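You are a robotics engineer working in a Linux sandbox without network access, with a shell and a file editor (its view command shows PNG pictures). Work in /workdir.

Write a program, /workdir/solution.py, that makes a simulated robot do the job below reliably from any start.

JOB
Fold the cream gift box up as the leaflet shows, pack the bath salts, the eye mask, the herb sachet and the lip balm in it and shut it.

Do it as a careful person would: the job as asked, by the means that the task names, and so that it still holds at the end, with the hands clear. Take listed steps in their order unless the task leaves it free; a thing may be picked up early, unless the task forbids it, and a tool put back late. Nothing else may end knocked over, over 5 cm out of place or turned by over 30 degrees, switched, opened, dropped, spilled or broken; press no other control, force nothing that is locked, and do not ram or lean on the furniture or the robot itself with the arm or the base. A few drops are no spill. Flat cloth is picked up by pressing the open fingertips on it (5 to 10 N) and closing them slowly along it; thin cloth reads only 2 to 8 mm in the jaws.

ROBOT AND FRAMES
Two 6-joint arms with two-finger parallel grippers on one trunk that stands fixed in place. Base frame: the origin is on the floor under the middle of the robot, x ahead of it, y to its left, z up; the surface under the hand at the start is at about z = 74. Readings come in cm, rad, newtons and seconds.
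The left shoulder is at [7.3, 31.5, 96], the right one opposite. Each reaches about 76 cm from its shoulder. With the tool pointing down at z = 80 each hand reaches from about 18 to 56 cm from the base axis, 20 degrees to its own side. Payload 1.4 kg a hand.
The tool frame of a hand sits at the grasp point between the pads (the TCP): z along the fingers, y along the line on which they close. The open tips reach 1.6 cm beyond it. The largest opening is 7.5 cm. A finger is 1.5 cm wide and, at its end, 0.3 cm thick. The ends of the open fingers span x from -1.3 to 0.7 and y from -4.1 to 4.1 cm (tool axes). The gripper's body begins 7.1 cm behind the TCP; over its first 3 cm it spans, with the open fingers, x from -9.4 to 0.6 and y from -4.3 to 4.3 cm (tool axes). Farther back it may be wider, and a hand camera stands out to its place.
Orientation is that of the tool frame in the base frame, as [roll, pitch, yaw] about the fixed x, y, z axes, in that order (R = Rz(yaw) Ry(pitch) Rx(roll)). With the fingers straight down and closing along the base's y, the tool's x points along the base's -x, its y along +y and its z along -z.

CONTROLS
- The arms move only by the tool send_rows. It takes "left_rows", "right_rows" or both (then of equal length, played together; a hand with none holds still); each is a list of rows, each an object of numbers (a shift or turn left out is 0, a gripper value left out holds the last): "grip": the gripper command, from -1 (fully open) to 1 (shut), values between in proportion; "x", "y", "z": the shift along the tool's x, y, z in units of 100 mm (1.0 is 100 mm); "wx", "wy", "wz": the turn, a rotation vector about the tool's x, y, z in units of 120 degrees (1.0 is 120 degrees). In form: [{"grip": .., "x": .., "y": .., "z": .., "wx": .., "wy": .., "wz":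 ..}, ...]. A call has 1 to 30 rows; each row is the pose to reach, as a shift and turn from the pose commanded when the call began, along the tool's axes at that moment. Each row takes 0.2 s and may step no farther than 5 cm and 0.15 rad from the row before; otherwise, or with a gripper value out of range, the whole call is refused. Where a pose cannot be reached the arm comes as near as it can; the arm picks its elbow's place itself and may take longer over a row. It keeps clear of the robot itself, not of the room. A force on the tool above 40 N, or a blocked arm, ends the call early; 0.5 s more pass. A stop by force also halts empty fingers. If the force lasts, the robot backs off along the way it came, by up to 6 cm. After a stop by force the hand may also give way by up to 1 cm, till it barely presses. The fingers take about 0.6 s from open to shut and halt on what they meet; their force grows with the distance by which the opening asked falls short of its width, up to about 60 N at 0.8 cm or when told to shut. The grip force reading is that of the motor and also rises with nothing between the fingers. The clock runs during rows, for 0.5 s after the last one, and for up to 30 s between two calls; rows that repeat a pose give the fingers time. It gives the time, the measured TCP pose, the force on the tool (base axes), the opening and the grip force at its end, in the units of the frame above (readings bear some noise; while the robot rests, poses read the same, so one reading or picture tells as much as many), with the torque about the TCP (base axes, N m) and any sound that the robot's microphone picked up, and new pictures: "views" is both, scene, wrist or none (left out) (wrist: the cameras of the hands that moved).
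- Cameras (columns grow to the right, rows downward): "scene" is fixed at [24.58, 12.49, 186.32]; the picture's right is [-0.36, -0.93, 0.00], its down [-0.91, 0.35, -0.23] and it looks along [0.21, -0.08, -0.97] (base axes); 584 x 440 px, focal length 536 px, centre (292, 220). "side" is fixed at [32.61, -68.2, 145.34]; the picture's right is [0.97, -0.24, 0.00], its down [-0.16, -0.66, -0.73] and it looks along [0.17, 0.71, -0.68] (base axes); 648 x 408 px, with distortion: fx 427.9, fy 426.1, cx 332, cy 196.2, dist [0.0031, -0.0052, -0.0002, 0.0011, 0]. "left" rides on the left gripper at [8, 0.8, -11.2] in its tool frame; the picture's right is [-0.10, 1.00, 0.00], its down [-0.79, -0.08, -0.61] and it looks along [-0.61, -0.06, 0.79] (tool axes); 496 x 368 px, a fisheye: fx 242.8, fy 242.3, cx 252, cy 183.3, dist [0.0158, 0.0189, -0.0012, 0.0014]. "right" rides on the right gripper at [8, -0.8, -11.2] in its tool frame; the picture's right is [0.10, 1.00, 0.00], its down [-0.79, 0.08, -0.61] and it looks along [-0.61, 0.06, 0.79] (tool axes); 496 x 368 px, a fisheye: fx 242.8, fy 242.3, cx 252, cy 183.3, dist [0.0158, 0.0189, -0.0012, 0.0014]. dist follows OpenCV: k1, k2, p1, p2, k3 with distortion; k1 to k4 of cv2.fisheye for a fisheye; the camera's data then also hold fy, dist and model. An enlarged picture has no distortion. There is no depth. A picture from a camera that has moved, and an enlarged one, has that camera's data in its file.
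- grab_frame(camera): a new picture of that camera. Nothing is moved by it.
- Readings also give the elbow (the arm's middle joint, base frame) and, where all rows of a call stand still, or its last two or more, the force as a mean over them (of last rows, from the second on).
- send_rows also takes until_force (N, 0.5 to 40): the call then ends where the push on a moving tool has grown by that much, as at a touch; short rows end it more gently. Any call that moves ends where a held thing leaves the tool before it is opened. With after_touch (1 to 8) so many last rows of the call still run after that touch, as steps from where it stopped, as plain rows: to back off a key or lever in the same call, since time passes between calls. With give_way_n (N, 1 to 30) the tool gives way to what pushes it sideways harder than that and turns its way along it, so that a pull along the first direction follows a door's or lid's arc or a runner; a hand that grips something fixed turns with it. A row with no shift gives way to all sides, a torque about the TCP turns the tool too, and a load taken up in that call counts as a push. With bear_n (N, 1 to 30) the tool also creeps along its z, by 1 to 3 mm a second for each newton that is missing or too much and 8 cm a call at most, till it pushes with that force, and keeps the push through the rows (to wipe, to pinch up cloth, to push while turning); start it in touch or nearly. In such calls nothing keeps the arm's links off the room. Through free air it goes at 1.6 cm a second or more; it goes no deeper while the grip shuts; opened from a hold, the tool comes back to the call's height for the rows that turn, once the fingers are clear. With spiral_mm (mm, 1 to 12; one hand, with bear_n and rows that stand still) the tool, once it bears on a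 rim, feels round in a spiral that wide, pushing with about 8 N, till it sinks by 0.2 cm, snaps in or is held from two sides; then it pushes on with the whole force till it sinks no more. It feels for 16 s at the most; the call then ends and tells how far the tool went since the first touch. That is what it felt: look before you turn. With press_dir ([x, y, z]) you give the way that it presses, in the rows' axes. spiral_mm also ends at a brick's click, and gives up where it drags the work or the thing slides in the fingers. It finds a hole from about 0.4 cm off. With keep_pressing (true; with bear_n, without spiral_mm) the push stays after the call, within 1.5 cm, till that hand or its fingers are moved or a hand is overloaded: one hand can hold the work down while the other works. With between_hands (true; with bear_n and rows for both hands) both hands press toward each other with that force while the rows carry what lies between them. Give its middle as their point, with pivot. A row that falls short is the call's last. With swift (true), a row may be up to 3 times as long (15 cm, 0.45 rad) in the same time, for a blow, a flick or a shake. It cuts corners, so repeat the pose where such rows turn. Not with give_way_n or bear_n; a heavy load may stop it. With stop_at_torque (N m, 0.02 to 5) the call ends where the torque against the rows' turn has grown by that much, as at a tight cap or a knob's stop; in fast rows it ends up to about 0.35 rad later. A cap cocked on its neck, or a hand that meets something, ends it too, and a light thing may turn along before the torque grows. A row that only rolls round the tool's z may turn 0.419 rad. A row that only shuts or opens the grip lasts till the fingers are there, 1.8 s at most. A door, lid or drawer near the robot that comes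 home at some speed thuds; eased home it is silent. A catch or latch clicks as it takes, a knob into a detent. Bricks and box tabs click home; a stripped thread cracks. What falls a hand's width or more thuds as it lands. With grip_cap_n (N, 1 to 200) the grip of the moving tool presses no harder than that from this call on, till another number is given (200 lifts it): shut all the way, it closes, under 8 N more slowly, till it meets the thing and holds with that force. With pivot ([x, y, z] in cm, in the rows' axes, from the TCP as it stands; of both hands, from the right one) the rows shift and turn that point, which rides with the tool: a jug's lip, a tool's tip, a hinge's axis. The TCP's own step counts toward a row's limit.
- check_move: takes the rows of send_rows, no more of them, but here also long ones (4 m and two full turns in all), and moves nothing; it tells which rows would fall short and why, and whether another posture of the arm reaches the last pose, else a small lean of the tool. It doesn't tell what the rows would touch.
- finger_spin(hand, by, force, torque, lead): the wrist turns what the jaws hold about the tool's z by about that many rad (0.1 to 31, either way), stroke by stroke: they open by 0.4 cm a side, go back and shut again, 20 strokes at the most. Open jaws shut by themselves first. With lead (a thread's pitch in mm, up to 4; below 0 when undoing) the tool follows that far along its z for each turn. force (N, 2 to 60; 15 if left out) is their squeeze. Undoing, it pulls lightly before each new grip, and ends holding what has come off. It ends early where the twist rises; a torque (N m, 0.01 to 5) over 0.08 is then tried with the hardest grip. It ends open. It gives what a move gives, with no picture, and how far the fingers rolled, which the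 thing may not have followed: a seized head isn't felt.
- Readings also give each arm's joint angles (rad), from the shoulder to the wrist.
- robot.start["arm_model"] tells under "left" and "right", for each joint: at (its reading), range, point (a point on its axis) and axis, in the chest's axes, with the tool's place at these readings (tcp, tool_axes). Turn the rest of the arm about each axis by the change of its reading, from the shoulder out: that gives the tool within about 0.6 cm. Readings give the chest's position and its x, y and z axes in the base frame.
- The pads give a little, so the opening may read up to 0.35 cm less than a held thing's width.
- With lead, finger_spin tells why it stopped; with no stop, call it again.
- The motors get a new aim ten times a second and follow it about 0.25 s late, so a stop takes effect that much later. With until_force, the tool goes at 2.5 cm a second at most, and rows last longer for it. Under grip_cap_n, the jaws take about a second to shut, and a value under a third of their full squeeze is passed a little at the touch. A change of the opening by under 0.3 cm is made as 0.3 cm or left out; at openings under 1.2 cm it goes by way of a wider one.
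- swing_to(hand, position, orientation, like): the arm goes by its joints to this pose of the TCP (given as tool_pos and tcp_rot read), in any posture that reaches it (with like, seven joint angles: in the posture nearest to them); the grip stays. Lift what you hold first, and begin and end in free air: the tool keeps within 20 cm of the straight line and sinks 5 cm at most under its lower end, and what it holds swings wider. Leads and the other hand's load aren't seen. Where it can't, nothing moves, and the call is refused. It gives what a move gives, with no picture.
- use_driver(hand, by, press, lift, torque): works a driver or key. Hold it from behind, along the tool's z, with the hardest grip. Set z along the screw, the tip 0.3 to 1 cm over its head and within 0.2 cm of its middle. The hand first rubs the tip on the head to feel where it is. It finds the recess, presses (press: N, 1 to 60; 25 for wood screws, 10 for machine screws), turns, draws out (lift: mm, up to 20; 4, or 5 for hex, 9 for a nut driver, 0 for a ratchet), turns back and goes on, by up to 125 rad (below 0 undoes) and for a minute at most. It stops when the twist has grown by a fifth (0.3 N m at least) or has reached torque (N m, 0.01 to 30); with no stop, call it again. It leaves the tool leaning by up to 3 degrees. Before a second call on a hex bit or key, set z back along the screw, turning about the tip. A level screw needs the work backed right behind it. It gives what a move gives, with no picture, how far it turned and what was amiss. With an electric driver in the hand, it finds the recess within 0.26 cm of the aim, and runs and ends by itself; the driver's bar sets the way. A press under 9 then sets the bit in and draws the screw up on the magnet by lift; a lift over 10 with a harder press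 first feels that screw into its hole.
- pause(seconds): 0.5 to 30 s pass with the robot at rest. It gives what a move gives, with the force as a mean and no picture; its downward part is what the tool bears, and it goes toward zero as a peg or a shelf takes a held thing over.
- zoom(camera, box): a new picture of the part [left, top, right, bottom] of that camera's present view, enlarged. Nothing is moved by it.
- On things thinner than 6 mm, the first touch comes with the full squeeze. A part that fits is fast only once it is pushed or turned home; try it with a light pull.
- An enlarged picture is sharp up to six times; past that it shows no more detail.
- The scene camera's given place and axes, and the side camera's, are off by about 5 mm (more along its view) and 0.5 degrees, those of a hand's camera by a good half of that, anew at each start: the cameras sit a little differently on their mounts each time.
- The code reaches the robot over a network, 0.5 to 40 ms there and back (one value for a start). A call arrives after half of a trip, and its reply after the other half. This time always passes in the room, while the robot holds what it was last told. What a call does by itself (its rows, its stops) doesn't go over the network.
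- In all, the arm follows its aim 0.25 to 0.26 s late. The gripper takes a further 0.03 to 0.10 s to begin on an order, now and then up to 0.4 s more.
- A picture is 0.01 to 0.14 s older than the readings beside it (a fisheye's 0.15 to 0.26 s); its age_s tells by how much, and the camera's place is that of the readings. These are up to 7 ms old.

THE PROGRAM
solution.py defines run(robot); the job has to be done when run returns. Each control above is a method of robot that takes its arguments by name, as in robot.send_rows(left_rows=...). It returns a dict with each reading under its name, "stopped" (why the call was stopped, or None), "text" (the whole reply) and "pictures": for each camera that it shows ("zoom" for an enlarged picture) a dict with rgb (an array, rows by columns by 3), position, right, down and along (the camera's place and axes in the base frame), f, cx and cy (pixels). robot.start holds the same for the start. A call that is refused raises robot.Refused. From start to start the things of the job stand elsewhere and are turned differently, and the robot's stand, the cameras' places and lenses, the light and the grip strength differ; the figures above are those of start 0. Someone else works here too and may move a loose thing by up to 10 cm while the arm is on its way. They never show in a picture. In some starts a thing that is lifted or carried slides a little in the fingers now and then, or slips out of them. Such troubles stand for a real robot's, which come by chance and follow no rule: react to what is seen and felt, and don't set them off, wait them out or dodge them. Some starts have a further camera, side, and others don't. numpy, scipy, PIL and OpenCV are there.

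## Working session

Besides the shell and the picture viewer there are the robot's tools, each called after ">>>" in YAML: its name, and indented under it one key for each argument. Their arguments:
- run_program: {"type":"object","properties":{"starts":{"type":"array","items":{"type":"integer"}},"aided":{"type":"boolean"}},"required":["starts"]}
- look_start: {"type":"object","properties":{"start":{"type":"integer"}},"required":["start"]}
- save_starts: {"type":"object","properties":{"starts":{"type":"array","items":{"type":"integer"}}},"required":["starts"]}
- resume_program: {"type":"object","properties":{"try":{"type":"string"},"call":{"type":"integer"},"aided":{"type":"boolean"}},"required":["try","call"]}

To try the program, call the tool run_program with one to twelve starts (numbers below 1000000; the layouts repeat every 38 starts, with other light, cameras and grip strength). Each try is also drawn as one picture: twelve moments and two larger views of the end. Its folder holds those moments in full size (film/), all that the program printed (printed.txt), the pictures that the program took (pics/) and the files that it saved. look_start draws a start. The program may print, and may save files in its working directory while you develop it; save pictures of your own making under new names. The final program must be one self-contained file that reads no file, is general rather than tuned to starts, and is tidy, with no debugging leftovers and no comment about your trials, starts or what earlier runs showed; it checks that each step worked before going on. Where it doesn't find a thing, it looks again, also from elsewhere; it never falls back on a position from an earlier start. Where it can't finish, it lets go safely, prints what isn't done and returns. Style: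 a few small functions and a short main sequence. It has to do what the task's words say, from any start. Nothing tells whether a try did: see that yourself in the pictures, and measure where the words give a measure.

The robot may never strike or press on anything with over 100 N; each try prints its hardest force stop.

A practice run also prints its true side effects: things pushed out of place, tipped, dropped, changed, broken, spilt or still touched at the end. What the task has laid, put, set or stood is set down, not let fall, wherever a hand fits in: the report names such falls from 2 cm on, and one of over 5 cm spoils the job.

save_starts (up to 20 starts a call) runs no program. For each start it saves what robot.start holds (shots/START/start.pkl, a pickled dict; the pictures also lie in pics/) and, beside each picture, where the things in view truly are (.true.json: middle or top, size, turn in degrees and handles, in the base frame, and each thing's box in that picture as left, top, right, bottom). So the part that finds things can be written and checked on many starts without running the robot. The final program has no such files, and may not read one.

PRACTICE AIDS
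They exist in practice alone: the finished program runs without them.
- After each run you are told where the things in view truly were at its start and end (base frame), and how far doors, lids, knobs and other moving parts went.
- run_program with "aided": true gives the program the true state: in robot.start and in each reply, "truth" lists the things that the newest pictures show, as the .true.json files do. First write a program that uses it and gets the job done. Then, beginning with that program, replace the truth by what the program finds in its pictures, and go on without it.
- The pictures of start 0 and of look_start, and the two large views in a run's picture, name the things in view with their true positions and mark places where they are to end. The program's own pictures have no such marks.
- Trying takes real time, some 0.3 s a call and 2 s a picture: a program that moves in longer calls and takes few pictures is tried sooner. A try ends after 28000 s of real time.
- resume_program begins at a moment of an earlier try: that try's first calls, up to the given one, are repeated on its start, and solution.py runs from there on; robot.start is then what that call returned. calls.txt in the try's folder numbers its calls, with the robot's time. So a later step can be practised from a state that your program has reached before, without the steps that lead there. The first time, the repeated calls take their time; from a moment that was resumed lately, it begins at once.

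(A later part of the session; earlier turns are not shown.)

```bash
cd /workdir && wc -l src/*.py tools/*.py && cat src/kin.py src/model.py src/cam.py
```

```text
   165 src/arm.py
    67 src/body.py
    27 src/cam.py
   123 src/dev.py
    13 src/e40.py
    18 src/e41.py
    20 src/e42.py
    17 src/e43.py
    25 src/e44.py
    23 src/e45.py
     9 src/e50.py
     1 src/edges.py
   217 src/est.py
   367 src/fold.py
   155 src/kin.py
     9 src/m1.py
    57 src/model.py
   179 src/pack.py
   119 src/place.py
   256 src/plan.py
     9 tools/at.py
     8 tools/dr.py
     8 tools/dry.py
    22 tools/fake.py
    13 tools/layouts.py
    15 tools/lib.py
    14 tools/log.py
    10 tools/mk.py
    15 tools/mont.py
    10 tools/rect.py
    23 tools/scan.py
     9 tools/sub.py
    14 tools/t1.py
    12 tools/t10.py
    68 tools/t2.py
    16 tools/t3.py
    26 tools/t4.py
    14 tools/t5.py
    26 tools/t6.py
    21 tools/t7.py
    21 tools/t8.py
     8 tools/t9.py
    11 tools/why.py
  2260 total
import re
from collections import namedtuple
from contextlib import contextmanager, suppress
from functools import lru_cache, partial
from itertools import islice, permutations, product

import numpy as np
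import cv2
from scipy.spatial.distance import cdist
from scipy.spatial.transform import Rotation

# ---------------------------------------------------------------- geometry
# Lengths are in cm. A hand's pose is a 4 x 4 matrix: the tool's axes, placed at the fingertips.

UP = np.array([0.0, 0.0, 1.0])


def unit(v):
    v = np.asarray(v, float)
    return v / (np.linalg.norm(v) + 1e-12)


def cross(a, b):
    return np.array([a[1] * b[2] - a[2] * b[1], a[2] * b[0] - a[0] * b[2], a[0] * b[1] - a[1] * b[0]])


def rotation(vector):
    return cv2.Rodrigues(np.asarray(vector, float))[0]


def rotvec(R):
    return Rotation.from_matrix(R).as_rotvec()


def turn(axis, degrees):
    return rotation(unit(axis) * np.radians(degrees))


def heading(degrees):
    return np.array([np.cos(np.radians(degrees)), np.sin(np.radians(degrees)), 0.0])


def rigid(R, t):
    T = np.eye(4)
    T[:3, :3], T[:3, 3] = R, t
    return T


def placed(place):
    """The pose of something that stands at x, y, z and is turned about the upright."""
    return rigid(rotation(place[3] * UP), place[:3])


def nudge(six):
    return rigid(rotation(six[3:]), six[:3])


def inverse(T):
    return rigid(T[:3, :3].T, -T[:3, :3].T @ T[:3, 3])


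def carry(T, points):
    return np.asarray(points, float) @ T[:3, :3].T + T[:3, 3]


def shifted(T, by):
    return rigid(T[:3, :3], T[:3, 3] + by)


def between(A, B, part):
    R = A[:3, :3] @ rotation(part * rotvec(A[:3, :3].T @ B[:3, :3]))
    return rigid(R, A[:3, 3] + part * (B[:3, 3] - A[:3, 3]))


def apart(A, B):
    """Distance (cm) and angle (rad) between two poses."""
    return np.linalg.norm(B[:3, 3] - A[:3, 3]), np.linalg.norm(rotvec(A[:3, :3].T @ B[:3, :3]))


def frame(z, x):
    """Tool axes with the fingers along z and the hand camera towards x."""
    z = unit(z)
    x = unit(np.asarray(x, float) - z * np.dot(x, z))
    return np.column_stack([x, cross(z, x), z])


def lean(towards, tilt, camera):
    """Tool axes pointing down with the camera on one heading, then leant over towards another (degrees)."""
    return turn(cross(UP, heading(towards)), tilt) @ frame(-UP, heading(camera))


# ---------------------------------------------------------------- the arms

SIDE = {"left": 1.0, "right": -1.0}
TIP = 1.6
ARM_BASE = np.array([6.0, -30.0, 96.0])
JOINT_LOW = np.array([-2.583, -1.536, 0.35, -1.536, 0.035, -2.059])
JOINT_HIGH = np.array([3.019, 2.059, 3.054, 1.536, 3.107, 2.059])


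def forward(hand, q):
    """The hand's pose at these joint angles, and a point and the axis of each joint. The left arm is a mirror image."""
    mirror = np.array([1.0, -SIDE[hand], 1.0])
    out, n = heading(np.degrees(q[0])), heading(np.degrees(q[0]) + 90)

    def along(pitch):
        return np.sin(pitch) * out + np.cos(pitch) * UP

    shoulder = ARM_BASE + 2.0 * out
    elbow = shoulder + 26.4 * along(q[1])
    fore = elbow + 24.5 * along(q[1] + q[2]) - 6.0 * along(q[1] + q[2] + np.pi / 2)
    u = along(q[1] + q[2] + q[3])
    wrist = fore + 7.4 * u
    z, x0 = np.cos(q[4]) * n + np.sin(q[4]) * u, cross(n, u)
    x = np.cos(q[5]) * x0 + np.sin(q[5]) * cross(z, x0)
    pose = rigid(frame(z * mirror, x * mirror), (wrist + (16.63 + TIP) * z + 4.4 * x) * mirror)
    points = np.array([ARM_BASE, shoulder, elbow, fore, wrist, wrist]) * mirror
    return pose, points, np.array([UP, n, n, n, x0, z]) * mirror * mirror[1]


def joints_for(hand, pose):
    """Joint angles for a pose; where it is too far away, the elbow's angle falls below its range."""
    mirror = np.array([1.0, -SIDE[hand], 1.0])
    x, z = pose[:3, 0] * mirror, pose[:3, 2] * mirror
    wrist = pose[:3, 3] * mirror - (16.63 + TIP) * z - 4.4 * x - ARM_BASE
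    q1 = np.arctan2(wrist[1], wrist[0])
    out, n = heading(np.degrees(q1)), heading(np.degrees(q1) + 90)
    pitch = np.arctan2(z @ out, z[2])
    u = np.sin(pitch) * out + np.cos(pitch) * UP
    r, h = (wrist - 7.4 * u) @ out - 2.0, wrist[2] - 7.4 * u[2]
    a, b = 26.4, np.hypot(24.5, 6.0)
    c = (r * r + h * h - a * a - b * b) / (2 * a * b)
    bend = np.arccos(np.clip(c, -1, 1))
    q2 = np.arctan2(r, h) - np.arctan2(b * np.sin(bend), a + b * np.cos(bend))
    q3 = bend + np.arctan2(6.0, 24.5) - max(0.0, c - 1)
    q4 = (pitch - q2 - q3 + np.pi) % (2 * np.pi) - np.pi
    x0 = cross(n, u)
    return np.array([q1, q2, q3, q4, np.arccos(np.clip(z @ n, -1, 1)), np.arctan2(cross(x0, x) @ z, x0 @ x)])


def joint_margin(hand, pose):
    """How far (rad) a pose lies inside the joints' ranges; negative where it can't be reached."""
    q = joints_for(hand, pose)
    return float(np.minimum(q - JOINT_LOW, JOINT_HIGH - q).min())


def jacobian(hand, q):
    """Shift (cm) and turn of the fingertips for a radian of each joint."""
    pose, points, axes = forward(hand, q)
    return np.vstack([np.cross(axes, pose[:3, 3] - points).T, axes.T])


def wrench(force, arm=(0, 0, 0)):
    """A force that acts this far from the middle of the fingertips, and its moment."""
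    return np.concatenate([force, cross(arm, force)])


# ---------------------------------------------------------------- the box
# Box frame (cm): origin under the middle of the floor, x to its right side, y to the lid, z up.

TABLE = 74.0
CARD = 0.3


def mirrored(half):
    return half + [(-x, y) for x, y in reversed(half)]


def box_panels():
    """name: (parent, a point of the crease, the way out from the crease, outline in the flat blank)"""
    panels = {
        "floor": (None, (0, 0), (0, 0), mirrored([(8.65, -7.91), (8.65, 7.91)])),
        "front": ("floor", (0, -7.91), (0, -1), mirrored([(8.62, -7.91), (8.77, -8.4), (8.77, -12.81)])),
        "top": ("front", (0, -12.81), (0, -1), mirrored([(8.33, -12.81), (8.33, -13.5)])),
        "inner": ("top", (0, -13.5), (0, -1), mirrored([(8.32, -13.5), (8.03, -18.08), (6.5, -18.08), (6.2, -18.38),
                                                       (3.22, -18.38), (2.95, -18.08)])),
        "back": ("floor", (0, 7.91), (0, 1), mirrored([(8.6, 7.91), (8.6, 12.81)])),
        "lid": ("back", (0, 12.81), (0, 1), mirrored([(8.22, 12.81), (8.22, 27.6)])),
        "flap": ("lid", (0, 27.6), (0, 1), mirrored([(7.68, 27.6), (6.5, 31.62)])),
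    }
    for s, tag in ((1, "+"), (-1, "-")):
        for name, parent, at, out, outline in (
            ("side", "floor", (8.65, 0), (1, 0), [(8.65, -7.57), (13.5, -7.57), (13.5, 7.57), (8.65, 7.57)]),
            ("front ear", "side" + tag, (0, -7.57), (0, -1),
             [(8.95, -7.57), (8.95, -13.45), (12.28, -13.45), (13.3, -11.43), (13.3, -7.57)]),
            ("back ear", "side" + tag, (0, 7.57), (0, 1),
             [(8.95, 7.57), (13.28, 7.57), (13.28, 11.2), (12.26, 13.17), (8.95, 13.17)]),
            ("wing", "lid", (8.2, 0), (1, 0), [(8.2, 13.44), (8.95, 13.6), (9.75, 14.12), (10.6, 15.05), (11.4, 16.25),
                                               (12.22, 17.88), (12.22, 25.25), (8.2, 26.86)]),
        ):
            panels[name + tag] = (parent, (s * at[0], at[1]), (s * out[0], out[1]), [(s * x, y) for x, y in outline])
    return panels


PANELS = box_panels()
SLOTS = [[(s * 2.9, -7.45), (s * 6.55, -7.45), (s * 6.55, -6.96), (s * 2.9, -6.96)] for s in (1, -1)]


Gift = namedtuple("Gift", "size hue")
GIFTS = {"bath salts": Gift((6.6, 4.4, 2.0), 175), "eye mask": Gift((7.0, 4.2, 1.8), 220),
         "herb sachet": Gift((6.4, 4.4, 1.8), 275), "lip balm": Gift((6.2, 3.0, 2.0), 0)}


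def folded(angles):
    """For each panel, the map from the flat blank to the box frame at these crease angles (degrees)."""
    maps = {"floor": np.eye(4)}
    for name, (parent, at, out, _) in PANELS.items():
        if parent:
            R = rotation(np.radians(angles.get(name, 0.0)) * np.array([out[1], -out[0], 0]))
            pivot = np.array([*at, CARD / 2])
            maps[name] = maps[parent] @ rigid(R, pivot - R @ pivot)
    return maps


# ---------------------------------------------------------------- cameras

def camera_pose(pic):
    return rigid(np.column_stack([pic["right"], pic["down"], pic["along"]]), pic["position"])


def pixels(pic, c):
    """Pixel indices (column, row) of points given in the camera's own axes."""
    z = np.maximum(c[..., 2], 1e-6)
    if pic.get("model") == "fisheye":
        r = np.hypot(c[..., 0], c[..., 1]) + 1e-9
        a = np.arctan2(r, c[..., 2])
        k = pic["dist"]
        scale = a * (1 + a ** 2 * (k[0] + a ** 2 * (k[1] + a ** 2 * (k[2] + a ** 2 * k[3])))) / r
        x, y = c[..., 0] * scale, c[..., 1] * scale
    else:
        x, y = c[..., 0] / z, c[..., 1] / z
    return np.stack([x * pic["f"] + pic["cx"] - 0.5, y * pic.get("fy", pic["f"]) + pic["cy"] - 0.5], -1)


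def sample(image, uv):
    uv = np.asarray(uv, np.float32)
    flat = uv.reshape(-1, uv.shape[-2], 2) if uv.ndim > 2 else uv[None]
    out = cv2.remap(image, flat, None, cv2.INTER_LINEAR, borderMode=cv2.BORDER_REPLICATE)
    return out.reshape(uv.shape[:-1] + image.shape[2:])
```

```bash
cd /workdir && cat src/est.py src/arm.py
```

```text
# ---------------------------------------------------------------- what is known, and how well

CREASES = [name for name in PANELS if name != "floor"]
MOUNT = [0.3] * 3 + [0.007] * 3
SPREAD = {"left": [0.03] * 6, "right": [0.03] * 6, "left camera": MOUNT, "right camera": MOUNT,
          "scene camera": [0.6, 0.6, 1.2] + [0.01] * 3, "sway": [0.08] * 3 + [0.004] * 3,
          "box": [2.0, 2.0, 0.05, 0.1], "creases": [0.2] * len(CREASES)}


class Belief:
    """Kalman estimate of the joints' offsets, the cameras' mounts, the box's place and its creases' angles."""

    def __init__(self):
        ends = np.cumsum([len(s) for s in SPREAD.values()])
        self.index = {name: np.arange(end - len(s), end) for (name, s), end in zip(SPREAD.items(), ends)}
        self.index.update({name: self.index["creases"][[k]] for k, name in enumerate(CREASES)})
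        self.x = np.zeros(ends[-1])
        self.P = np.diag(np.concatenate(list(SPREAD.values())) ** 2)

    def __getitem__(self, name):
        return self.x[self.index[name]]

    def assume(self, name, value, spread):
        i = self.index[name]
        self.x[i], self.P[i, :], self.P[:, i] = value, 0, 0
        self.P[i, i] = np.square(spread)

    def doubt(self, name, spread):
        self.P[self.index[name], self.index[name]] += np.square(spread)

    def slopes(self, predict, names):
        """The prediction, and how it changes with each of the unknowns named."""
        base = predict()
        J = np.zeros((*base.shape, len(self.x)))
        for i in np.concatenate([self.index[name] for name in names]):
            self.x[i] += 1e-4
            J[..., i] = (predict() - base) / 1e-4
            self.x[i] -= 1e-4
        return base, J

    def fuse(self, before, J, miss, noise, slack=0.0):
        """One step of a robust update of the estimate `before`. Returns the covariance that goes with it."""
        miss = miss + J @ (self.x - before)
        step, prior = self.x - before, np.linalg.inv(self.P)
        for wide in (4.0, 2.0, 1.0, 1.0):
            weight = 1 / noise ** 2 / (1 + ((miss - J @ step) / (wide * np.maximum(slack, noise))) ** 2)
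            P = np.linalg.inv(prior + J.T @ (J * weight[:, None]))
            step = P @ J.T @ (weight * miss)
        self.x = before + step
        return P

    def learn(self, predict, names, seen, noise):
        base, J = self.slopes(predict, names)
        spread = np.sqrt(((J @ self.P) * J).sum(1))
        self.P = self.fuse(self.x.copy(), J, seen - base, np.full(len(J), noise), spread)

    @property
    def box(self):
        return placed(self["box"])

    @property
    def angles(self):
        return dict(zip(CREASES, self["creases"]))


class View:
    """A picture together with the way its camera's true pose follows from the belief."""

    def __init__(self, belief, pic, arm=None, blockers=np.zeros((0, 4))):
        self.belief, self.pic, self.arm, self.blockers = belief, pic, arm, blockers
        self.name = arm.hand if arm else "scene"
        self.q = arm.q if arm else None
        self.mount = inverse(arm.read_pose) @ camera_pose(pic) if arm else camera_pose(pic)
        self.unknowns = [self.name + " camera"] + ([self.name, "sway"] if arm else [])
        rgb = cv2.GaussianBlur(pic["rgb"].astype(np.float32), (0, 0), 0.7)
        self.light = rgb.mean(2)
        self.warmth = (rgb[..., 0] - rgb[..., 2]) / (self.light + 10)

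    def on_hand(self):
        return self.mount @ nudge(self.belief[self.name + " camera"])

    def camera(self):
        if not self.arm:
            return self.on_hand()
        return self.arm.true_pose(self.q) @ nudge(self.belief["sway"]) @ self.on_hand()

    def pixels(self, points):
        return pixels(self.pic, carry(inverse(self.camera()), points))

    def shows(self, points):
        """Which points lie in the picture, with no arm in front of them."""
        camera, size = self.camera(), np.array(self.light.shape[::-1])
        rays, balls = carry(inverse(camera), points), carry(inverse(camera), self.blockers[:, :3])
        far, uv = np.linalg.norm(rays, axis=1)[:, None], pixels(self.pic, rays)
        along = np.clip(rays / far @ balls.T, 0, far)
        past = np.sqrt(np.maximum((balls ** 2).sum(1) - 2 * along * (rays / far @ balls.T) + along ** 2, 0))
        hidden = (past < 1.15 * self.blockers[:, 3] + 0.2) & (np.linalg.norm(balls, axis=1) > self.blockers[:, 3] + 3)
        return ~hidden.any(1) & np.all((uv > 6) & (uv < size - 6), 1) & (rays[:, 2] > 0.4 * far[:, 0])


def outline_samples():
    """Points along the panels' edges in the flat blank: panel number, place and outward direction."""
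    found = []
    for k, (_, _, _, outline) in enumerate(PANELS.values()):
        corners = np.array(outline, float)
        sign = np.sign(cv2.contourArea(corners.astype(np.float32), True))
        for a, b in zip(corners, np.roll(corners, -1, 0)):
            along = unit(b - a)
            for s in np.arange(0.3, np.linalg.norm(b - a) - 0.2, 0.5):
                found.append([k, *(a + s * along), CARD / 2, sign * along[1], -sign * along[0], 0])
    found = np.array(found)
    return found[:, 0].astype(int), found[:, 1:4], found[:, 4:]


EDGE_PANEL, EDGE_POINT, EDGE_OUT = outline_samples()


def panel_poses(belief):
    return belief.box @ np.array(list(folded(belief.angles).values()))


def place_points(poses, points):
    return np.einsum("nij,nj->ni", poses[:, :3, :3], points) + poses[:, :3, 3]


def first_hits(poses, eye, points):
    """For rays from the eye through the points, where each first meets a panel (1 is at the point), and which."""
    nearest, which = np.full(len(points), np.inf), np.full(len(points), -1)
    for k, (T, mask) in enumerate(zip(poses, PANEL_MASKS)):
        e, p = carry(inverse(T), eye), carry(inverse(T), points)
        for face in (0.0, CARD):
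            t = (face - e[2]) / (p[:, 2] - e[2] + 1e-9)
            cell = np.clip(((e + t[:, None] * (p - e))[:, :2] + 35) * 10, 0, 699).astype(int)
            hit = (mask[cell[:, 1], cell[:, 0]] > 0) & (t > 0) & (t < nearest)
            nearest[hit], which[hit] = t[hit], k
    return nearest, which


PANEL_MASKS = [cv2.fillPoly(np.zeros((700, 700), np.uint8), [((np.array(o) + 35) * 160 - 8).astype(np.int32)], 1, shift=4)
               for _, _, _, o in PANELS.values()]


def outlines(view):
    """The edge points that show against the table: panel, place in the blank, and outward direction in the picture."""
    poses, eye = panel_poses(view.belief), view.camera()[:3, 3]
    T = poses[EDGE_PANEL]
    middle = place_points(T, EDGE_POINT)
    local_eye = np.einsum("nji,nj->ni", T[:, :3, :3], eye - middle)
    far_face = -np.sign(local_eye[:, 2]) * np.sign((local_eye * EDGE_OUT).sum(1))
    points = EDGE_POINT + far_face[:, None] * UP * CARD / 2
    along = np.cross(UP, EDGE_OUT)
    across = np.cross(along, local_eye)
    across *= (np.sign((across * EDGE_OUT).sum(1)) / np.linalg.norm(across, axis=1))[:, None]
    uv = view.pixels(place_points(T, points))
    tangent = view.pixels(place_points(T, points + 0.05 * along)) - uv
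    normal = tangent[:, ::-1] * [1, -1] / (np.linalg.norm(tangent, axis=1)[:, None] + 1e-9)
    normal *= np.sign((normal * (view.pixels(place_points(T, points + 0.05 * across)) - uv)).sum(1))[:, None]
    clear = np.all([first_hits(poses, eye, place_points(T, points + gap * across))[1] < 0 for gap in (0.2, 0.7)], 0)
    keep = clear & view.shows(middle)
    return EDGE_PANEL[keep], points[keep], normal[keep]


def nearest_edges(view, uv, normal, reach):
    """How far out along each normal the card ends in the picture, and whether it does."""
    s = np.arange(-reach.max() - 3, reach.max() + 3.01, 0.5)
    line = uv[:, None] + normal[:, None] * s[None, :, None]
    warmth, light = sample(view.warmth, line), sample(view.light, line)
    drop = (warmth[:, :-4] - warmth[:, 4:]) * (np.minimum(light[:, :-4], light[:, 4:]) > 55)
    k = (drop * (np.abs(s[2:-2]) <= reach[:, None]))[:, 1:-1].argmax(1) + 1
    a, b, c = (drop[np.arange(len(k)), k + d] for d in (-1, 0, 1))
    return s[2:-2][k] + 0.25 * np.clip((a - c) / (a - 2 * b + c - 1e-9), -1, 1), b > 0.1


def fit_box(view):
    """Brings the belief in line with the box's outline in a picture. Returns the share of it that was found."""
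    belief = view.belief
    belief.assume("sway", 0, SPREAD["sway"])
    before, P, share = belief.x.copy(), belief.P, 0.0
    for most in (25, 14, 8, 4, 3):
        panel, points, normal = outlines(view)
        if len(panel) < 10:
            return 0.0
        uv, J = belief.slopes(lambda: view.pixels(place_points(panel_poses(belief)[panel], points)),
                              view.unknowns + ["box", "creases"])
        J = np.einsum("ni,nij->nj", normal, J)
        reach = np.clip(2.5 * np.sqrt(((J @ belief.P) * J).sum(1)), 3, most)
        miss, found = nearest_edges(view, uv, normal, reach)
        P = belief.fuse(before, J[found], miss[found], np.ones(found.sum()), reach[found] / 4)
        share = np.mean(found & (np.abs(miss) < 1.5))
    belief.P = P
    return share


def fit_fingertips(view):
    """Learns where the hand camera sits from the dark fingertips against the card."""
    half = view.arm.width / 2 + 0.17
    tips = np.array([[0.6, y, 0.03] for y in ((-half, half) if half > 2 else (0.0,))])

    def predict():
        return pixels(view.pic, carry(inverse(view.on_hand()), tips)).ravel()

    seen = []
    for u, v in predict().reshape(-1, 2):
        grid = np.stack(np.meshgrid(u + np.arange(-18, 18, 0.25), v + np.arange(-18, 30, 0.25)), -1)
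        patch = sample(view.light, grid)
        dark = patch < np.mean(np.percentile(patch, [5, 70]))
        count, labels = cv2.connectedComponents(dark.astype(np.uint8))
        rows, columns = np.nonzero(labels == np.argmax(np.bincount(labels[-1], dark[-1], count)))
        if np.percentile(patch, 70) < 2 * np.percentile(patch, 5) or not 8 < rows.min() < 150:
            return False
        top = rows < rows.min() + 8
        seen += [grid[rows[top], columns[top], 0].mean(), grid[rows.min(), 0, 1]]
    view.seen = np.array(seen) - predict()
    view.belief.learn(predict, [view.name + " camera"], np.array(seen), 0.5)
    return True


# ---------------------------------------------------------------- moving the soft arms

STIFFNESS = np.array([80.0, 80.0, 80.0, 20.0, 10.0, 10.0]) * 100      # N cm for a radian
FLEX = 0.08                                                           # unread give, as a share of the read one
DRAG_UP = np.array([5.0, 13.0, 12.0, 10.0, 9.0, 7.0]) / 1000          # how far a moving joint trails its aim
DRAG_DOWN = np.array([5.0, 20.0, 12.0, 12.0, 9.0, 7.0]) / 1000
OPEN = 7.5


class Trouble(Exception):
    pass


def in_short_steps(last, steps):
    """The same aims and openings, with more in between where a row would be too long."""
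    short = []
    for aim, width in steps:
        far, angle = apart(last, aim)
        n = int(max(far / 4.6, angle / 0.145)) + 1
        short, last = short + [(between(last, aim, k / n), width) for k in range(1, n + 1)], aim
    return short


class Arm:
    """Moves a hand through true poses, allowing for its joints' offsets, friction and softness."""

    def __init__(self, robot, hand, belief):
        self.robot, self.hand, self.belief, self.partner, self.clicks = robot, hand, belief, None, 0
        self.read(robot.start)
        self.rest(self.read_pose)

    def read(self, reply):
        R = Rotation.from_euler("xyz", reply[self.hand + "_tcp_rot"]).as_matrix()
        self.read_pose = rigid(R, reply[self.hand + "_tool_pos"] + TIP * R[:, 2])
        self.width, self.force = reply[self.hand + "_width"], np.array(reply[self.hand + "_force"])
        self.clicks += reply.get("heard", "").count("click")

    def rest(self, aim):
        """Starts afresh from where the hand is."""
        self.aim, self.lead, self.push = aim, np.zeros(6), np.zeros(6)
        self.wanted = self.q

    def relax(self):
        """After a call that ended early the robot's aim isn't known; this sets it to where the hand is."""
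        self.rest(self.read_pose)
        R = self.aim[:3, :3]
        with suppress(self.robot.Refused):
            self.read(self.robot.swing_to(hand=self.hand, position=(self.aim[:3, 3] - TIP * R[:, 2]).tolist(),
                                          orientation=Rotation.from_matrix(R).as_euler("xyz").tolist()))

    def resume(self, reply):
        """A stop of the other arm has taken this one's push off, too."""
        self.read(reply)
        aim, self.aim = self.aim, self.read_pose
        if np.any(self.push):
            self.play([(between(self.aim, aim, part), None) for part in (0.4, 0.7, 1.0)])
        else:
            self.rest(self.aim)

    @property
    def q(self):
        q = joints_for(self.hand, self.read_pose)
        return q - FLEX * (joints_for(self.hand, self.aim) - q - self.lead)

    def true_pose(self, q):
        return forward(self.hand, q + self.belief[self.hand])[0]

    @property
    def pose(self):
        return self.true_pose(self.q)

    @property
    def goal(self):
        return self.true_pose(self.wanted)

    @property
    def lack(self):
        return self.goal[:3, 3] - self.pose[:3, 3]

    def joints(self, pose):
        return joints_for(self.hand, pose) - self.belief[self.hand]

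    def line(self, *poses, pace=2.5):
        """Joint readings along straight lines through the poses, pace cm a row."""
        path, start = [], self.goal
        for pose in poses:
            far, angle = apart(start, pose)
            n = int(max(far / pace, angle / min(0.11, 0.07 * pace))) + 1
            path += [self.joints(between(start, pose, k / n)) for k in range(1, n + 1)]
            start = pose
        return path

    def script(self, path, push=(0, 0, 0), width=None, hold=0):
        """Aims and openings that play a path while the push on the fingertips (N) goes over to the one given."""
        if np.any((path < JOINT_LOW - 0.03) | (path > JOINT_HIGH + 0.03)):
            raise Trouble(f"the {self.hand} arm can't reach that far")
        aims, pushes = [], np.linspace(self.push, np.pad(push, (0, 6 - len(push))), len(path) + 1)[1:]
        for q, force in zip(path, pushes):
            self.lead = np.clip(self.lead + 6 * (q - self.wanted), np.minimum(self.lead, -DRAG_DOWN),
                                np.maximum(self.lead, DRAG_UP))
            self.wanted, self.push = q, force
            q = q + self.lead + force @ jacobian(self.hand, q) * (1 + FLEX) / STIFFNESS
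            aims.append(forward(self.hand, np.clip(q, JOINT_LOW + 0.01, JOINT_HIGH - 0.01))[0])
        widths = [None] * len(aims) if width is None else np.linspace(*np.resize(width, 2), len(aims) + 1)[1:]
        steps = list(zip(aims, widths))
        return steps + steps[-1:] * hold

    def row(self, aim, width):
        to_tcp = rigid(np.eye(3), -TIP * UP)
        step = inverse(self.aim @ to_tcp) @ aim @ to_tcp
        numbers = [*step[:3, 3] / 10, *np.degrees(rotvec(step[:3, :3])) / 120]
        row = dict(zip(("x", "y", "z", "wx", "wy", "wz"), map(float, numbers)))
        return row if width is None else {**row, "grip": float(1 - 2 * width / OPEN)}

    def play(self, steps, **options):
        """Sends such a script. Where card that slides between the jaws has ended a call, the rest is sent anew."""
        slips = 0
        while steps:
            steps = in_short_steps(self.aim, steps)
            part, steps = steps[:30], steps[30:]
            reply = self.robot.send_rows(**{self.hand + "_rows": [self.row(*step) for step in part]}, **options)
            self.read(reply)
            why = reply["stopped"] or next((why for key, why in reply.items() if "out of reach" in key), None)
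            if reply["stopped"]:
                self.partner.resume(reply)
            if not why:
                self.aim = part[-1][0]
            elif "left the tool" in why and slips < 5:
                done = re.search(r"row (\d+)", why)
                self.aim, steps, slips = self.read_pose, part[int(done[1]) - 1 if done else 0:] + steps, slips + 1
            else:
                missed = np.linalg.norm(self.goal[:3, 3] - self.true_pose(joints_for(self.hand, self.read_pose))[:3, 3])
                self.relax()
                if missed > 1.5:
                    raise Trouble(f"a move was stopped: {why}")
                return

    def follow(self, path, push=(0, 0, 0), width=None, hold=0, **options):
        self.play(self.script(path, push, width, hold), **options)

    def move(self, *poses, pace=2.5, **options):
        self.follow(self.line(*poses, pace=pace), **options)

    def shift(self, by, **options):
        self.move(shifted(self.goal, by), **options)

    def settle(self, within=0.1):
        """In free air: takes up what the hand still lacks of its goal."""
        for _ in range(3):
            if np.linalg.norm(self.lack) < within:
                break
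            goal, self.wanted = self.wanted, self.q
            self.lead = np.clip(joints_for(self.hand, self.aim) - self.wanted, -2 * DRAG_DOWN, 2 * DRAG_UP)
            self.follow([goal])

    def grip(self, width, **options):
        self.follow([self.wanted], push=self.push, width=width, **options)

    def press(self, force):
        """Pushes with that force (N) from where the fingertips are."""
        self.wanted, force = self.q, np.pad(force, (0, 6 - len(force)))
        self.lead = np.clip(6 * (force @ jacobian(self.hand, self.wanted)) / STIFFNESS, -DRAG_DOWN, DRAG_UP) * 0.5
        self.follow([self.wanted] * (2 + int(np.linalg.norm(force) / 3)), push=force)
```

```bash
cd /workdir && cat src/body.py src/plan.py
```

```text
# ---------------------------------------------------------------- keeping clear; bulk is told as balls: x, y, z, radius

def beads(a, b, count):
    return np.linspace(a, b, count).tolist()


FINGER = np.array(beads([0.2, 0.3, -1.6, 0.4], [-1.6, 0.3, -1.6, 0.4], 3)
                  + beads([0.0, 0.5, -3.0, 0.6], [-2.8, 0.5, -3.0, 0.6], 3)
                  + beads([-0.3, 0.9, -4.8, 0.9], [-4.2, 0.9, -4.8, 0.9], 4)
                  + beads([-0.6, 1.2, -7.0, 1.3], [-8.2, 1.2, -7.2, 1.3], 5))
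PALM = np.array([[x, y, -9.8, 1.9] for x in (-1.2, -4.4, -7.6) for y in (-2.7, 0, 2.7)]
                + beads([-4.4, 0, -13.0, 3.5], [-4.4, 0, -16.0, 3.5], 2)
                + beads([0.5, 0, -13.0, 1.2], [5.5, 0, -13.2, 1.2], 3) + [[8.6, 0, -13.6, 2.2]])
UNFIT = 12.0
LINKS = 9           # how many of an arm's balls lie between its wrist and shoulder
TRUNK_FRONT, TRUNK_TOP = 15.8, 86.0
PANEL_GAPS = np.array([cv2.distanceTransform(1 - mask, cv2.DIST_L2, 5) / 10 for mask in PANEL_MASKS])


def hand_balls(pose, width):
    finger = FINGER + [0, width / 2, 0, 0]
    balls = np.vstack([finger, finger * [1, -1, 1, 1], PALM])
    return np.column_stack([carry(pose, balls[:, :3]), balls[:, 3]])


def arm_balls(hand, q, width):
    """The fingers first, then the rest of the hand, then the links."""
    pose, (_, shoulder, elbow, fore, wrist, _), axes = forward(hand, q)
    links = [[*wrist, 4.0], [*(wrist + 5.0 * SIDE[hand] * axes[4]), 4.6], *beads([*fore, 4.8], [*(elbow + 3 * UP), 6.4], 6),
             *beads([*elbow, 5.0], [*shoulder, 5.0], 5)[1:-1]]
    return np.vstack([hand_balls(pose, width), links])


def gap_between(a, b):
    return (cdist(a[:, :3], b[:, :3]) - a[:, 3:] - b[:, 3]).min(initial=np.inf)


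def gaps_to_ledge(balls, facing, front, top):
    """For the table or the trunk, whose front faces along x (1) or against it (-1)."""
    return np.hypot(np.maximum(facing * (balls[:, 0] - front), 0), np.maximum(balls[:, 2] - top, 0)) - balls[:, 3]


def gaps_to_panels(balls, poses):
    local = (balls[:, :3] - poses[:, None, :3, 3]) @ poses[:, :3, :3]
    cell = np.clip((local[..., :2] + 35) * 10, 0, 699).astype(int)
    beside = PANEL_GAPS[np.arange(len(poses))[:, None] % len(PANELS), cell[..., 1], cell[..., 0]] + np.maximum(local[..., 1] - 35, 0)
    return np.hypot(beside, np.maximum(np.abs(local[..., 2] - CARD / 2) - CARD / 2, 0)) - balls[:, 3]


def penalty(gap, least, enough):
    """Nothing with room enough, 1 at the least gap, and soon more than UNFIT below that."""
    short = max(0.0, (enough - gap) / (enough - least))
    return short ** 2 + 100 * max(0.0, short - 1)


def cheapest(options, cost):
    """Of (cost so far, option) pairs, the one that is cheapest with its further cost(option, budget); and that sum."""
    best, lowest = None, np.inf
    for so_far, option in sorted(options, key=lambda pair: pair[0]):
        if so_far >= lowest:
            break
        total = so_far + cost(option, lowest - so_far)
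        if total < lowest:
            best, lowest = option, total
    return best, lowest


# ---------------------------------------------------------------- choosing postures and ways

Step = namedtuple("Step", "pose width angles axes load squeeze base", defaults=(np.eye(3), 0.0, 0.0, "floor"))
Step.__doc__ = """A hand's pose in the box frame, its opening, the creases' angles by then, the pushed panel's axes (along
its crease, out from it, into it), the force that it should take, one to keep up towards the crease, and the panel
that lies on the table."""

PIN_FORCE = 24.0
ELBOW_RESERVE = np.array([0, 0, 0.18, 0, 0, 0])
FLOOR = list(product((-5.5, -3, 0, 3, 5.5), (-5, -2.5, 0, 2.5, 5)))
ON_FLOOR = [(0.0, spot) for spot in FLOOR]
LEGS = {(6, 0): 0.0, (2, 0): 0.1, (0, 0): 0.2, (12, 0): 0.2, (0, 8): 0.2}    # a way's ends: cm up, cm back along the tool, and the cost
DETOURS = np.array([[0, -1, 0.3, 0.5, 0, 0], [0, 1, -1.6, 0.6, 0, 0], [0, 0, 0, 0, 0, 3]])    # joints' turns: up, outward, round


class Work:
    """The robot and what it knows of its workplace."""

    def __init__(self, robot):
        self.robot, self.belief = robot, Belief()
        self.arms = [Arm(robot, hand, self.belief) for hand in SIDE]
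        self.arms[0].partner, self.arms[1].partner = self.arms[::-1]
        self.gifts, self.packed = {}, {}
        self.things, self.edge, self.holder, self.caution, self.latched = np.zeros((0, 4)), 0.0, None, 0.0, False

    def panels(self, angles, base="floor"):
        maps = folded({**self.belief.angles, **angles})
        return self.belief.box @ inverse(maps[base]) @ np.array(list(maps.values()))

    def turned(self, vector):
        return self.belief.box[:3, :3] @ vector

    def view(self, arm):
        """A picture from a hand's camera; the joints' offsets differ a little from posture to posture."""
        self.belief.doubt(arm.hand, 0.004)
        return View(self.belief, self.robot.grab_frame(camera=arm.hand)["pictures"][arm.hand], arm, self.blockers())

    def blockers(self):
        return np.vstack([arm_balls(arm.hand, arm.q + self.belief[arm.hand], arm.width) for arm in self.arms])

    def aim(self, arm):
        """Corrects where a hand is taken to be, by a picture from where it stands."""
        return fit_box(self.view(arm))

    def on_table(self, point):
        """How far behind the table's edge a point of the box frame lies."""
        return carry(self.belief.box, point)[0] - self.edge


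def bulk(arm):
    """The room that an arm takes up; the robot also keeps the other one clear of where it is aimed."""
    return np.vstack([arm_balls(arm.hand, q, arm.width) for q in (arm.wanted + arm.belief[arm.hand], joints_for(arm.hand, arm.aim))])


def awkward(work, hand, q, width, panels, touching=(), others=(), push=None, budget=np.inf):
    """What speaks against a posture (infinite if it can't be taken or is over budget), and the room that it takes up."""
    read = q - work.belief[hand]
    aim = read if push is None else read + push @ jacobian(hand, q)[:3] * (1 + FLEX) / STIFFNESS
    margin = np.min([read - JOINT_LOW - ELBOW_RESERVE, JOINT_HIGH - read, aim - JOINT_LOW, JOINT_HIGH - aim + 0.03]
                    / np.array([1, 1, 1.7, 1, 1, 0.8]))
    cost = penalty(margin, 0.04, 0.25)
    if margin < 0.01 or cost > budget:
        return np.inf, None
    balls = arm_balls(hand, q, width)
    room = np.vstack([balls, arm_balls(hand, aim, width)])
    gap = min([gaps_to_ledge(room, 1, TRUNK_FRONT, TRUNK_TOP).min() - 0.5] + [gap_between(room, other) for other in others])
    cost += penalty(gap - work.caution, 1.0, 3.5) + penalty(gap_between(balls, work.things), 0.7, 2.5)
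    if cost > budget:
        return np.inf, None
    gaps, table = gaps_to_panels(balls, panels), gaps_to_ledge(balls, -1, work.edge, TABLE)
    fingers = np.arange(len(balls)) < 2 * len(FINGER)
    gaps[np.resize([name in touching for name in PANELS], len(gaps))] += 0.7 + 0.7 * fingers
    return cost + penalty(min(gaps.min(), (table + fingers).min()), 0.3, 1.3), room


def stroke_cost(work, arm, steps, touching, others=()):
    """The same for a whole stroke, judged by some of its steps."""
    total, room, postures = 0.0, [], []
    for step in steps:
        postures.append(joints_for(arm.hand, work.belief.box @ step.pose))
        if np.any((postures[-1] < JOINT_LOW) | (postures[-1] > JOINT_HIGH)):
            return np.inf, None
    for step, q in zip(steps, postures):
        push = work.turned(step.axes @ [0, -step.squeeze, step.load]) if step.load else None
        cost, balls = awkward(work, arm.hand, q, step.width, work.panels(step.angles, step.base), touching, others, push)
        if cost > UNFIT:
            return np.inf, None
        total, room = max(total, cost) + 0.2 * min(total, cost), room + [balls]
    return total, room


def choose_pin(spots, work, arm, steps, others):
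    """Where and how a hand best presses the card down, out of the way of a stroke. spots: (cost, (x, y))"""
    panels, side = np.vstack([work.panels(step.angles, step.base) for step in steps]), SIDE[arm.hand]
    options = [(cost + (tilt / 50) ** 2 + abs(camera) / 900, (spot, side * way, tilt, side * way + camera))
               for cost, spot in spots if work.on_table([*spot, 0]) > 2
               for way, tilt, camera in product(range(60, 181, 24), (12, 22, 31, 40), (0, -45, 45, -90, 90, 180))]
    if arm is work.holder:
        here = carry(inverse(work.belief.box), arm.goal[:3, 3])[:2]
        options += [(cost - 1.0, "stay") for cost, spot in spots if np.linalg.norm(here - spot) < 1.5]

    def pose(option):
        return arm.goal if option == "stay" else rigid(lean(*option[1:]), carry(work.belief.box, [*option[0], CARD]))

    best, cost = cheapest(options, lambda option, budget: awkward(work, arm.hand, joints_for(arm.hand, pose(option)), 0, panels,
                                                                  (), others, -PIN_FORCE * UP, min(budget, UNFIT))[0])
    return None if best in (None, "stay") else inverse(work.belief.box) @ pose(best), cost


def share_out(work, options, keys, touching, choose_help):
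    """The cost, the arm that works, its option and the helping hand's pose. keys(option) gives telling steps of the work."""
    best = (np.inf, None, None, None)
    for arm in work.arms:
        left = list(options)
        for _ in range(3):
            option, cost = cheapest(left, lambda option, _: stroke_cost(work, arm, keys(option), touching)[0])
            if cost >= best[0]:
                break
            if not choose_help:
                best = (cost, arm, option, None)
                break
            steps, left = keys(option), [pair for pair in left if pair[1] != option]
            pin, more = choose_help(work, arm.partner, steps, stroke_cost(work, arm, steps, touching)[1])
            best = min(best, (cost + more, arm, option, pin), key=lambda plan: plan[0])
            if more < 1.5:
                break
    return best


def way(arm, pose, leave, arrive, *detour):
    """Joint readings that lead to a pose: straight out, across with a detour, straight in."""
    def off(end, up, back):
        return shifted(end, up * UP - back * end[:3, 2])

    first, bulge = arm.line(off(arm.goal, *leave), pace=2.0), detour @ DETOURS
    last = [arm.joints(off(pose, *row)) for row in np.linspace(arrive, (0, 0), sum(arrive) // 2 + 1)]
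    turns = np.abs(last[0] - first[-1]) + 2 * np.abs(bulge)
    part = np.linspace(0, 1, int((turns / [0.075, 0.075, 0.1, 0.1, 0.12, 0.13]).max()) + 2)[1:-1, None]
    return first + list(first[-1] + part * (last[0] - first[-1]) + np.sin(np.pi * part) * bulge) + last


def travel(work, arm, pose, width=None, may_ask=True):
    """Takes a hand through free air to a pose; the other arm may be asked to make way."""
    panels, others = work.panels({}), [bulk(arm.partner)]
    widths = (arm.width, arm.width if width is None else width)
    ends = np.array([arm.goal[:3, 3], pose[:3, 3]])

    def cost_at(q, opening):
        at_end = np.linalg.norm(ends - arm.true_pose(q)[:3, 3], axis=1).min() < 2.5
        return awkward(work, arm.hand, q + work.belief[arm.hand], opening, panels, PANELS if at_end else (), others)[0]

    def cost(option, budget):
        path, highest = way(arm, pose, *option), 0.0
        for k in sorted(range(len(path)), key=lambda k: k % 4):
            highest = max(highest, cost_at(path[k], np.interp(k, (0, len(path)), widths)) - anyway)
            if highest >= min(budget, UNFIT):
                return np.inf
        return highest

    anyway = min(max(map(cost_at, (arm.wanted, arm.joints(pose)), widths)), 1000)
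    options = product(LEGS, LEGS, (0, 0.15, 0.3, 0.5), (0, 0.25, -0.25), (0, 0.3, -0.3))
    best, _ = cheapest([(LEGS[option[0]] + LEGS[option[1]] + 1.5 * np.abs(option[2:]).sum(), option) for option in options], cost)
    if best:
        arm.follow(way(arm, pose, *best), width=widths if abs(widths[1] - widths[0]) > 0.3 else None)
    elif may_ask and not work.holder:
        park(work, arm.partner, False)
        travel(work, arm, pose, width, False)
    else:
        raise Trouble(f"the {arm.hand} arm finds no clear way")


def park(work, arm, may_ask=True):
    pose = rigid(lean(0, 0, SIDE[arm.hand] * 140), [25, SIDE[arm.hand] * 43, 94])
    if apart(arm.goal, pose)[0] > 3:
        travel(work, arm, pose, None, may_ask)


def let_go(work):
    """Takes the hand that presses the card down off it."""
    arm, work.holder = work.holder, None
    if arm:
        arm.follow([arm.wanted] * 4)
        arm.shift(1.5 * UP)


def stand_back(work, arm):
    let_go(work)
    park(work, arm)


def pin_down(work, arm, pin):
    """Presses the card down with shut fingers; with no pin given, the hand stays on the present one."""
    if pin is None:
        return
    let_go(work)
    park(work, arm.partner)
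    pose = work.belief.box @ pin
    travel(work, arm, shifted(pose, 1.2 * UP), 0)
    arm.move(pose, pace=0.5)
    arm.press(-0.7 * PIN_FORCE * UP)
    arm.follow([arm.wanted] * 3, push=arm.push * np.clip(PIN_FORCE / max(arm.force[2], 1), 1.0, 1.6))
    work.holder = arm


def brace(work, force):
    """The pressing hand also pushes that way (box frame), against what is to come."""
    arm = work.holder
    arm.follow([arm.wanted] * 2, push=work.turned(force) + arm.push[2] * UP)


def sweep(work, arm, steps, offset=0.0, most=15.0):
    """Pushes a panel through the steps, adding force for as long as the fingertips lag. Tells whether they stayed on it."""
    extra, width = np.zeros(3), arm.width
    for step in steps:
        axes = work.turned(step.axes)
        for _ in range(2):
            force = extra + axes @ [0, -step.squeeze, step.load]
            arm.move(shifted(work.belief.box @ step.pose, offset), push=force / max(1.0, np.linalg.norm(force) / most),
                     pace=np.interp(step.squeeze, (3, 6, 10), (0.6, 0.3, 0.15)),
                     width=None if abs(step.width - width) < 0.3 else (width, step.width))
            width, (_, out, into) = step.width, arm.lack @ axes
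            work.note(arm, step, force @ axes)
            if step.squeeze > 3.5 and out > 1.3:
                return False
            lag = axes @ [0, 0 if step.squeeze else out, max(into, 0)]
            extra = 0.75 * extra + 2.5 * lag / max(1.0, np.linalg.norm(lag) / 1.2)
            if np.linalg.norm(lag) < 0.9:
                break
    return True


def withdraw(work):
    """Both hands let go, draw back and go to their parking places."""
    work.holder = None
    for arm in work.arms:
        with suppress(Trouble):
            arm.follow([arm.q] * 3, width=2.5 if 0.1 < arm.width < 2.2 else None)
            if arm.goal[2, 3] < TABLE + 12:
                arm.move(arm.goal @ rigid(np.eye(3), -3 * UP), pace=1.0)
    for arm in work.arms + work.arms[:1]:
        with suppress(Trouble):
            park(work, arm, False)


def persist(work, job):
    """Does a job; after a mishap the hands withdraw, and it is taken up again with a fresh look and more room."""
    for work.caution in (0.0, 0.5, 1.0):
        try:
            return job(work)
        except Trouble as trouble:
            print("Taking it up again:", trouble)
            withdraw(work)
            work.look()
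    job(work)
```

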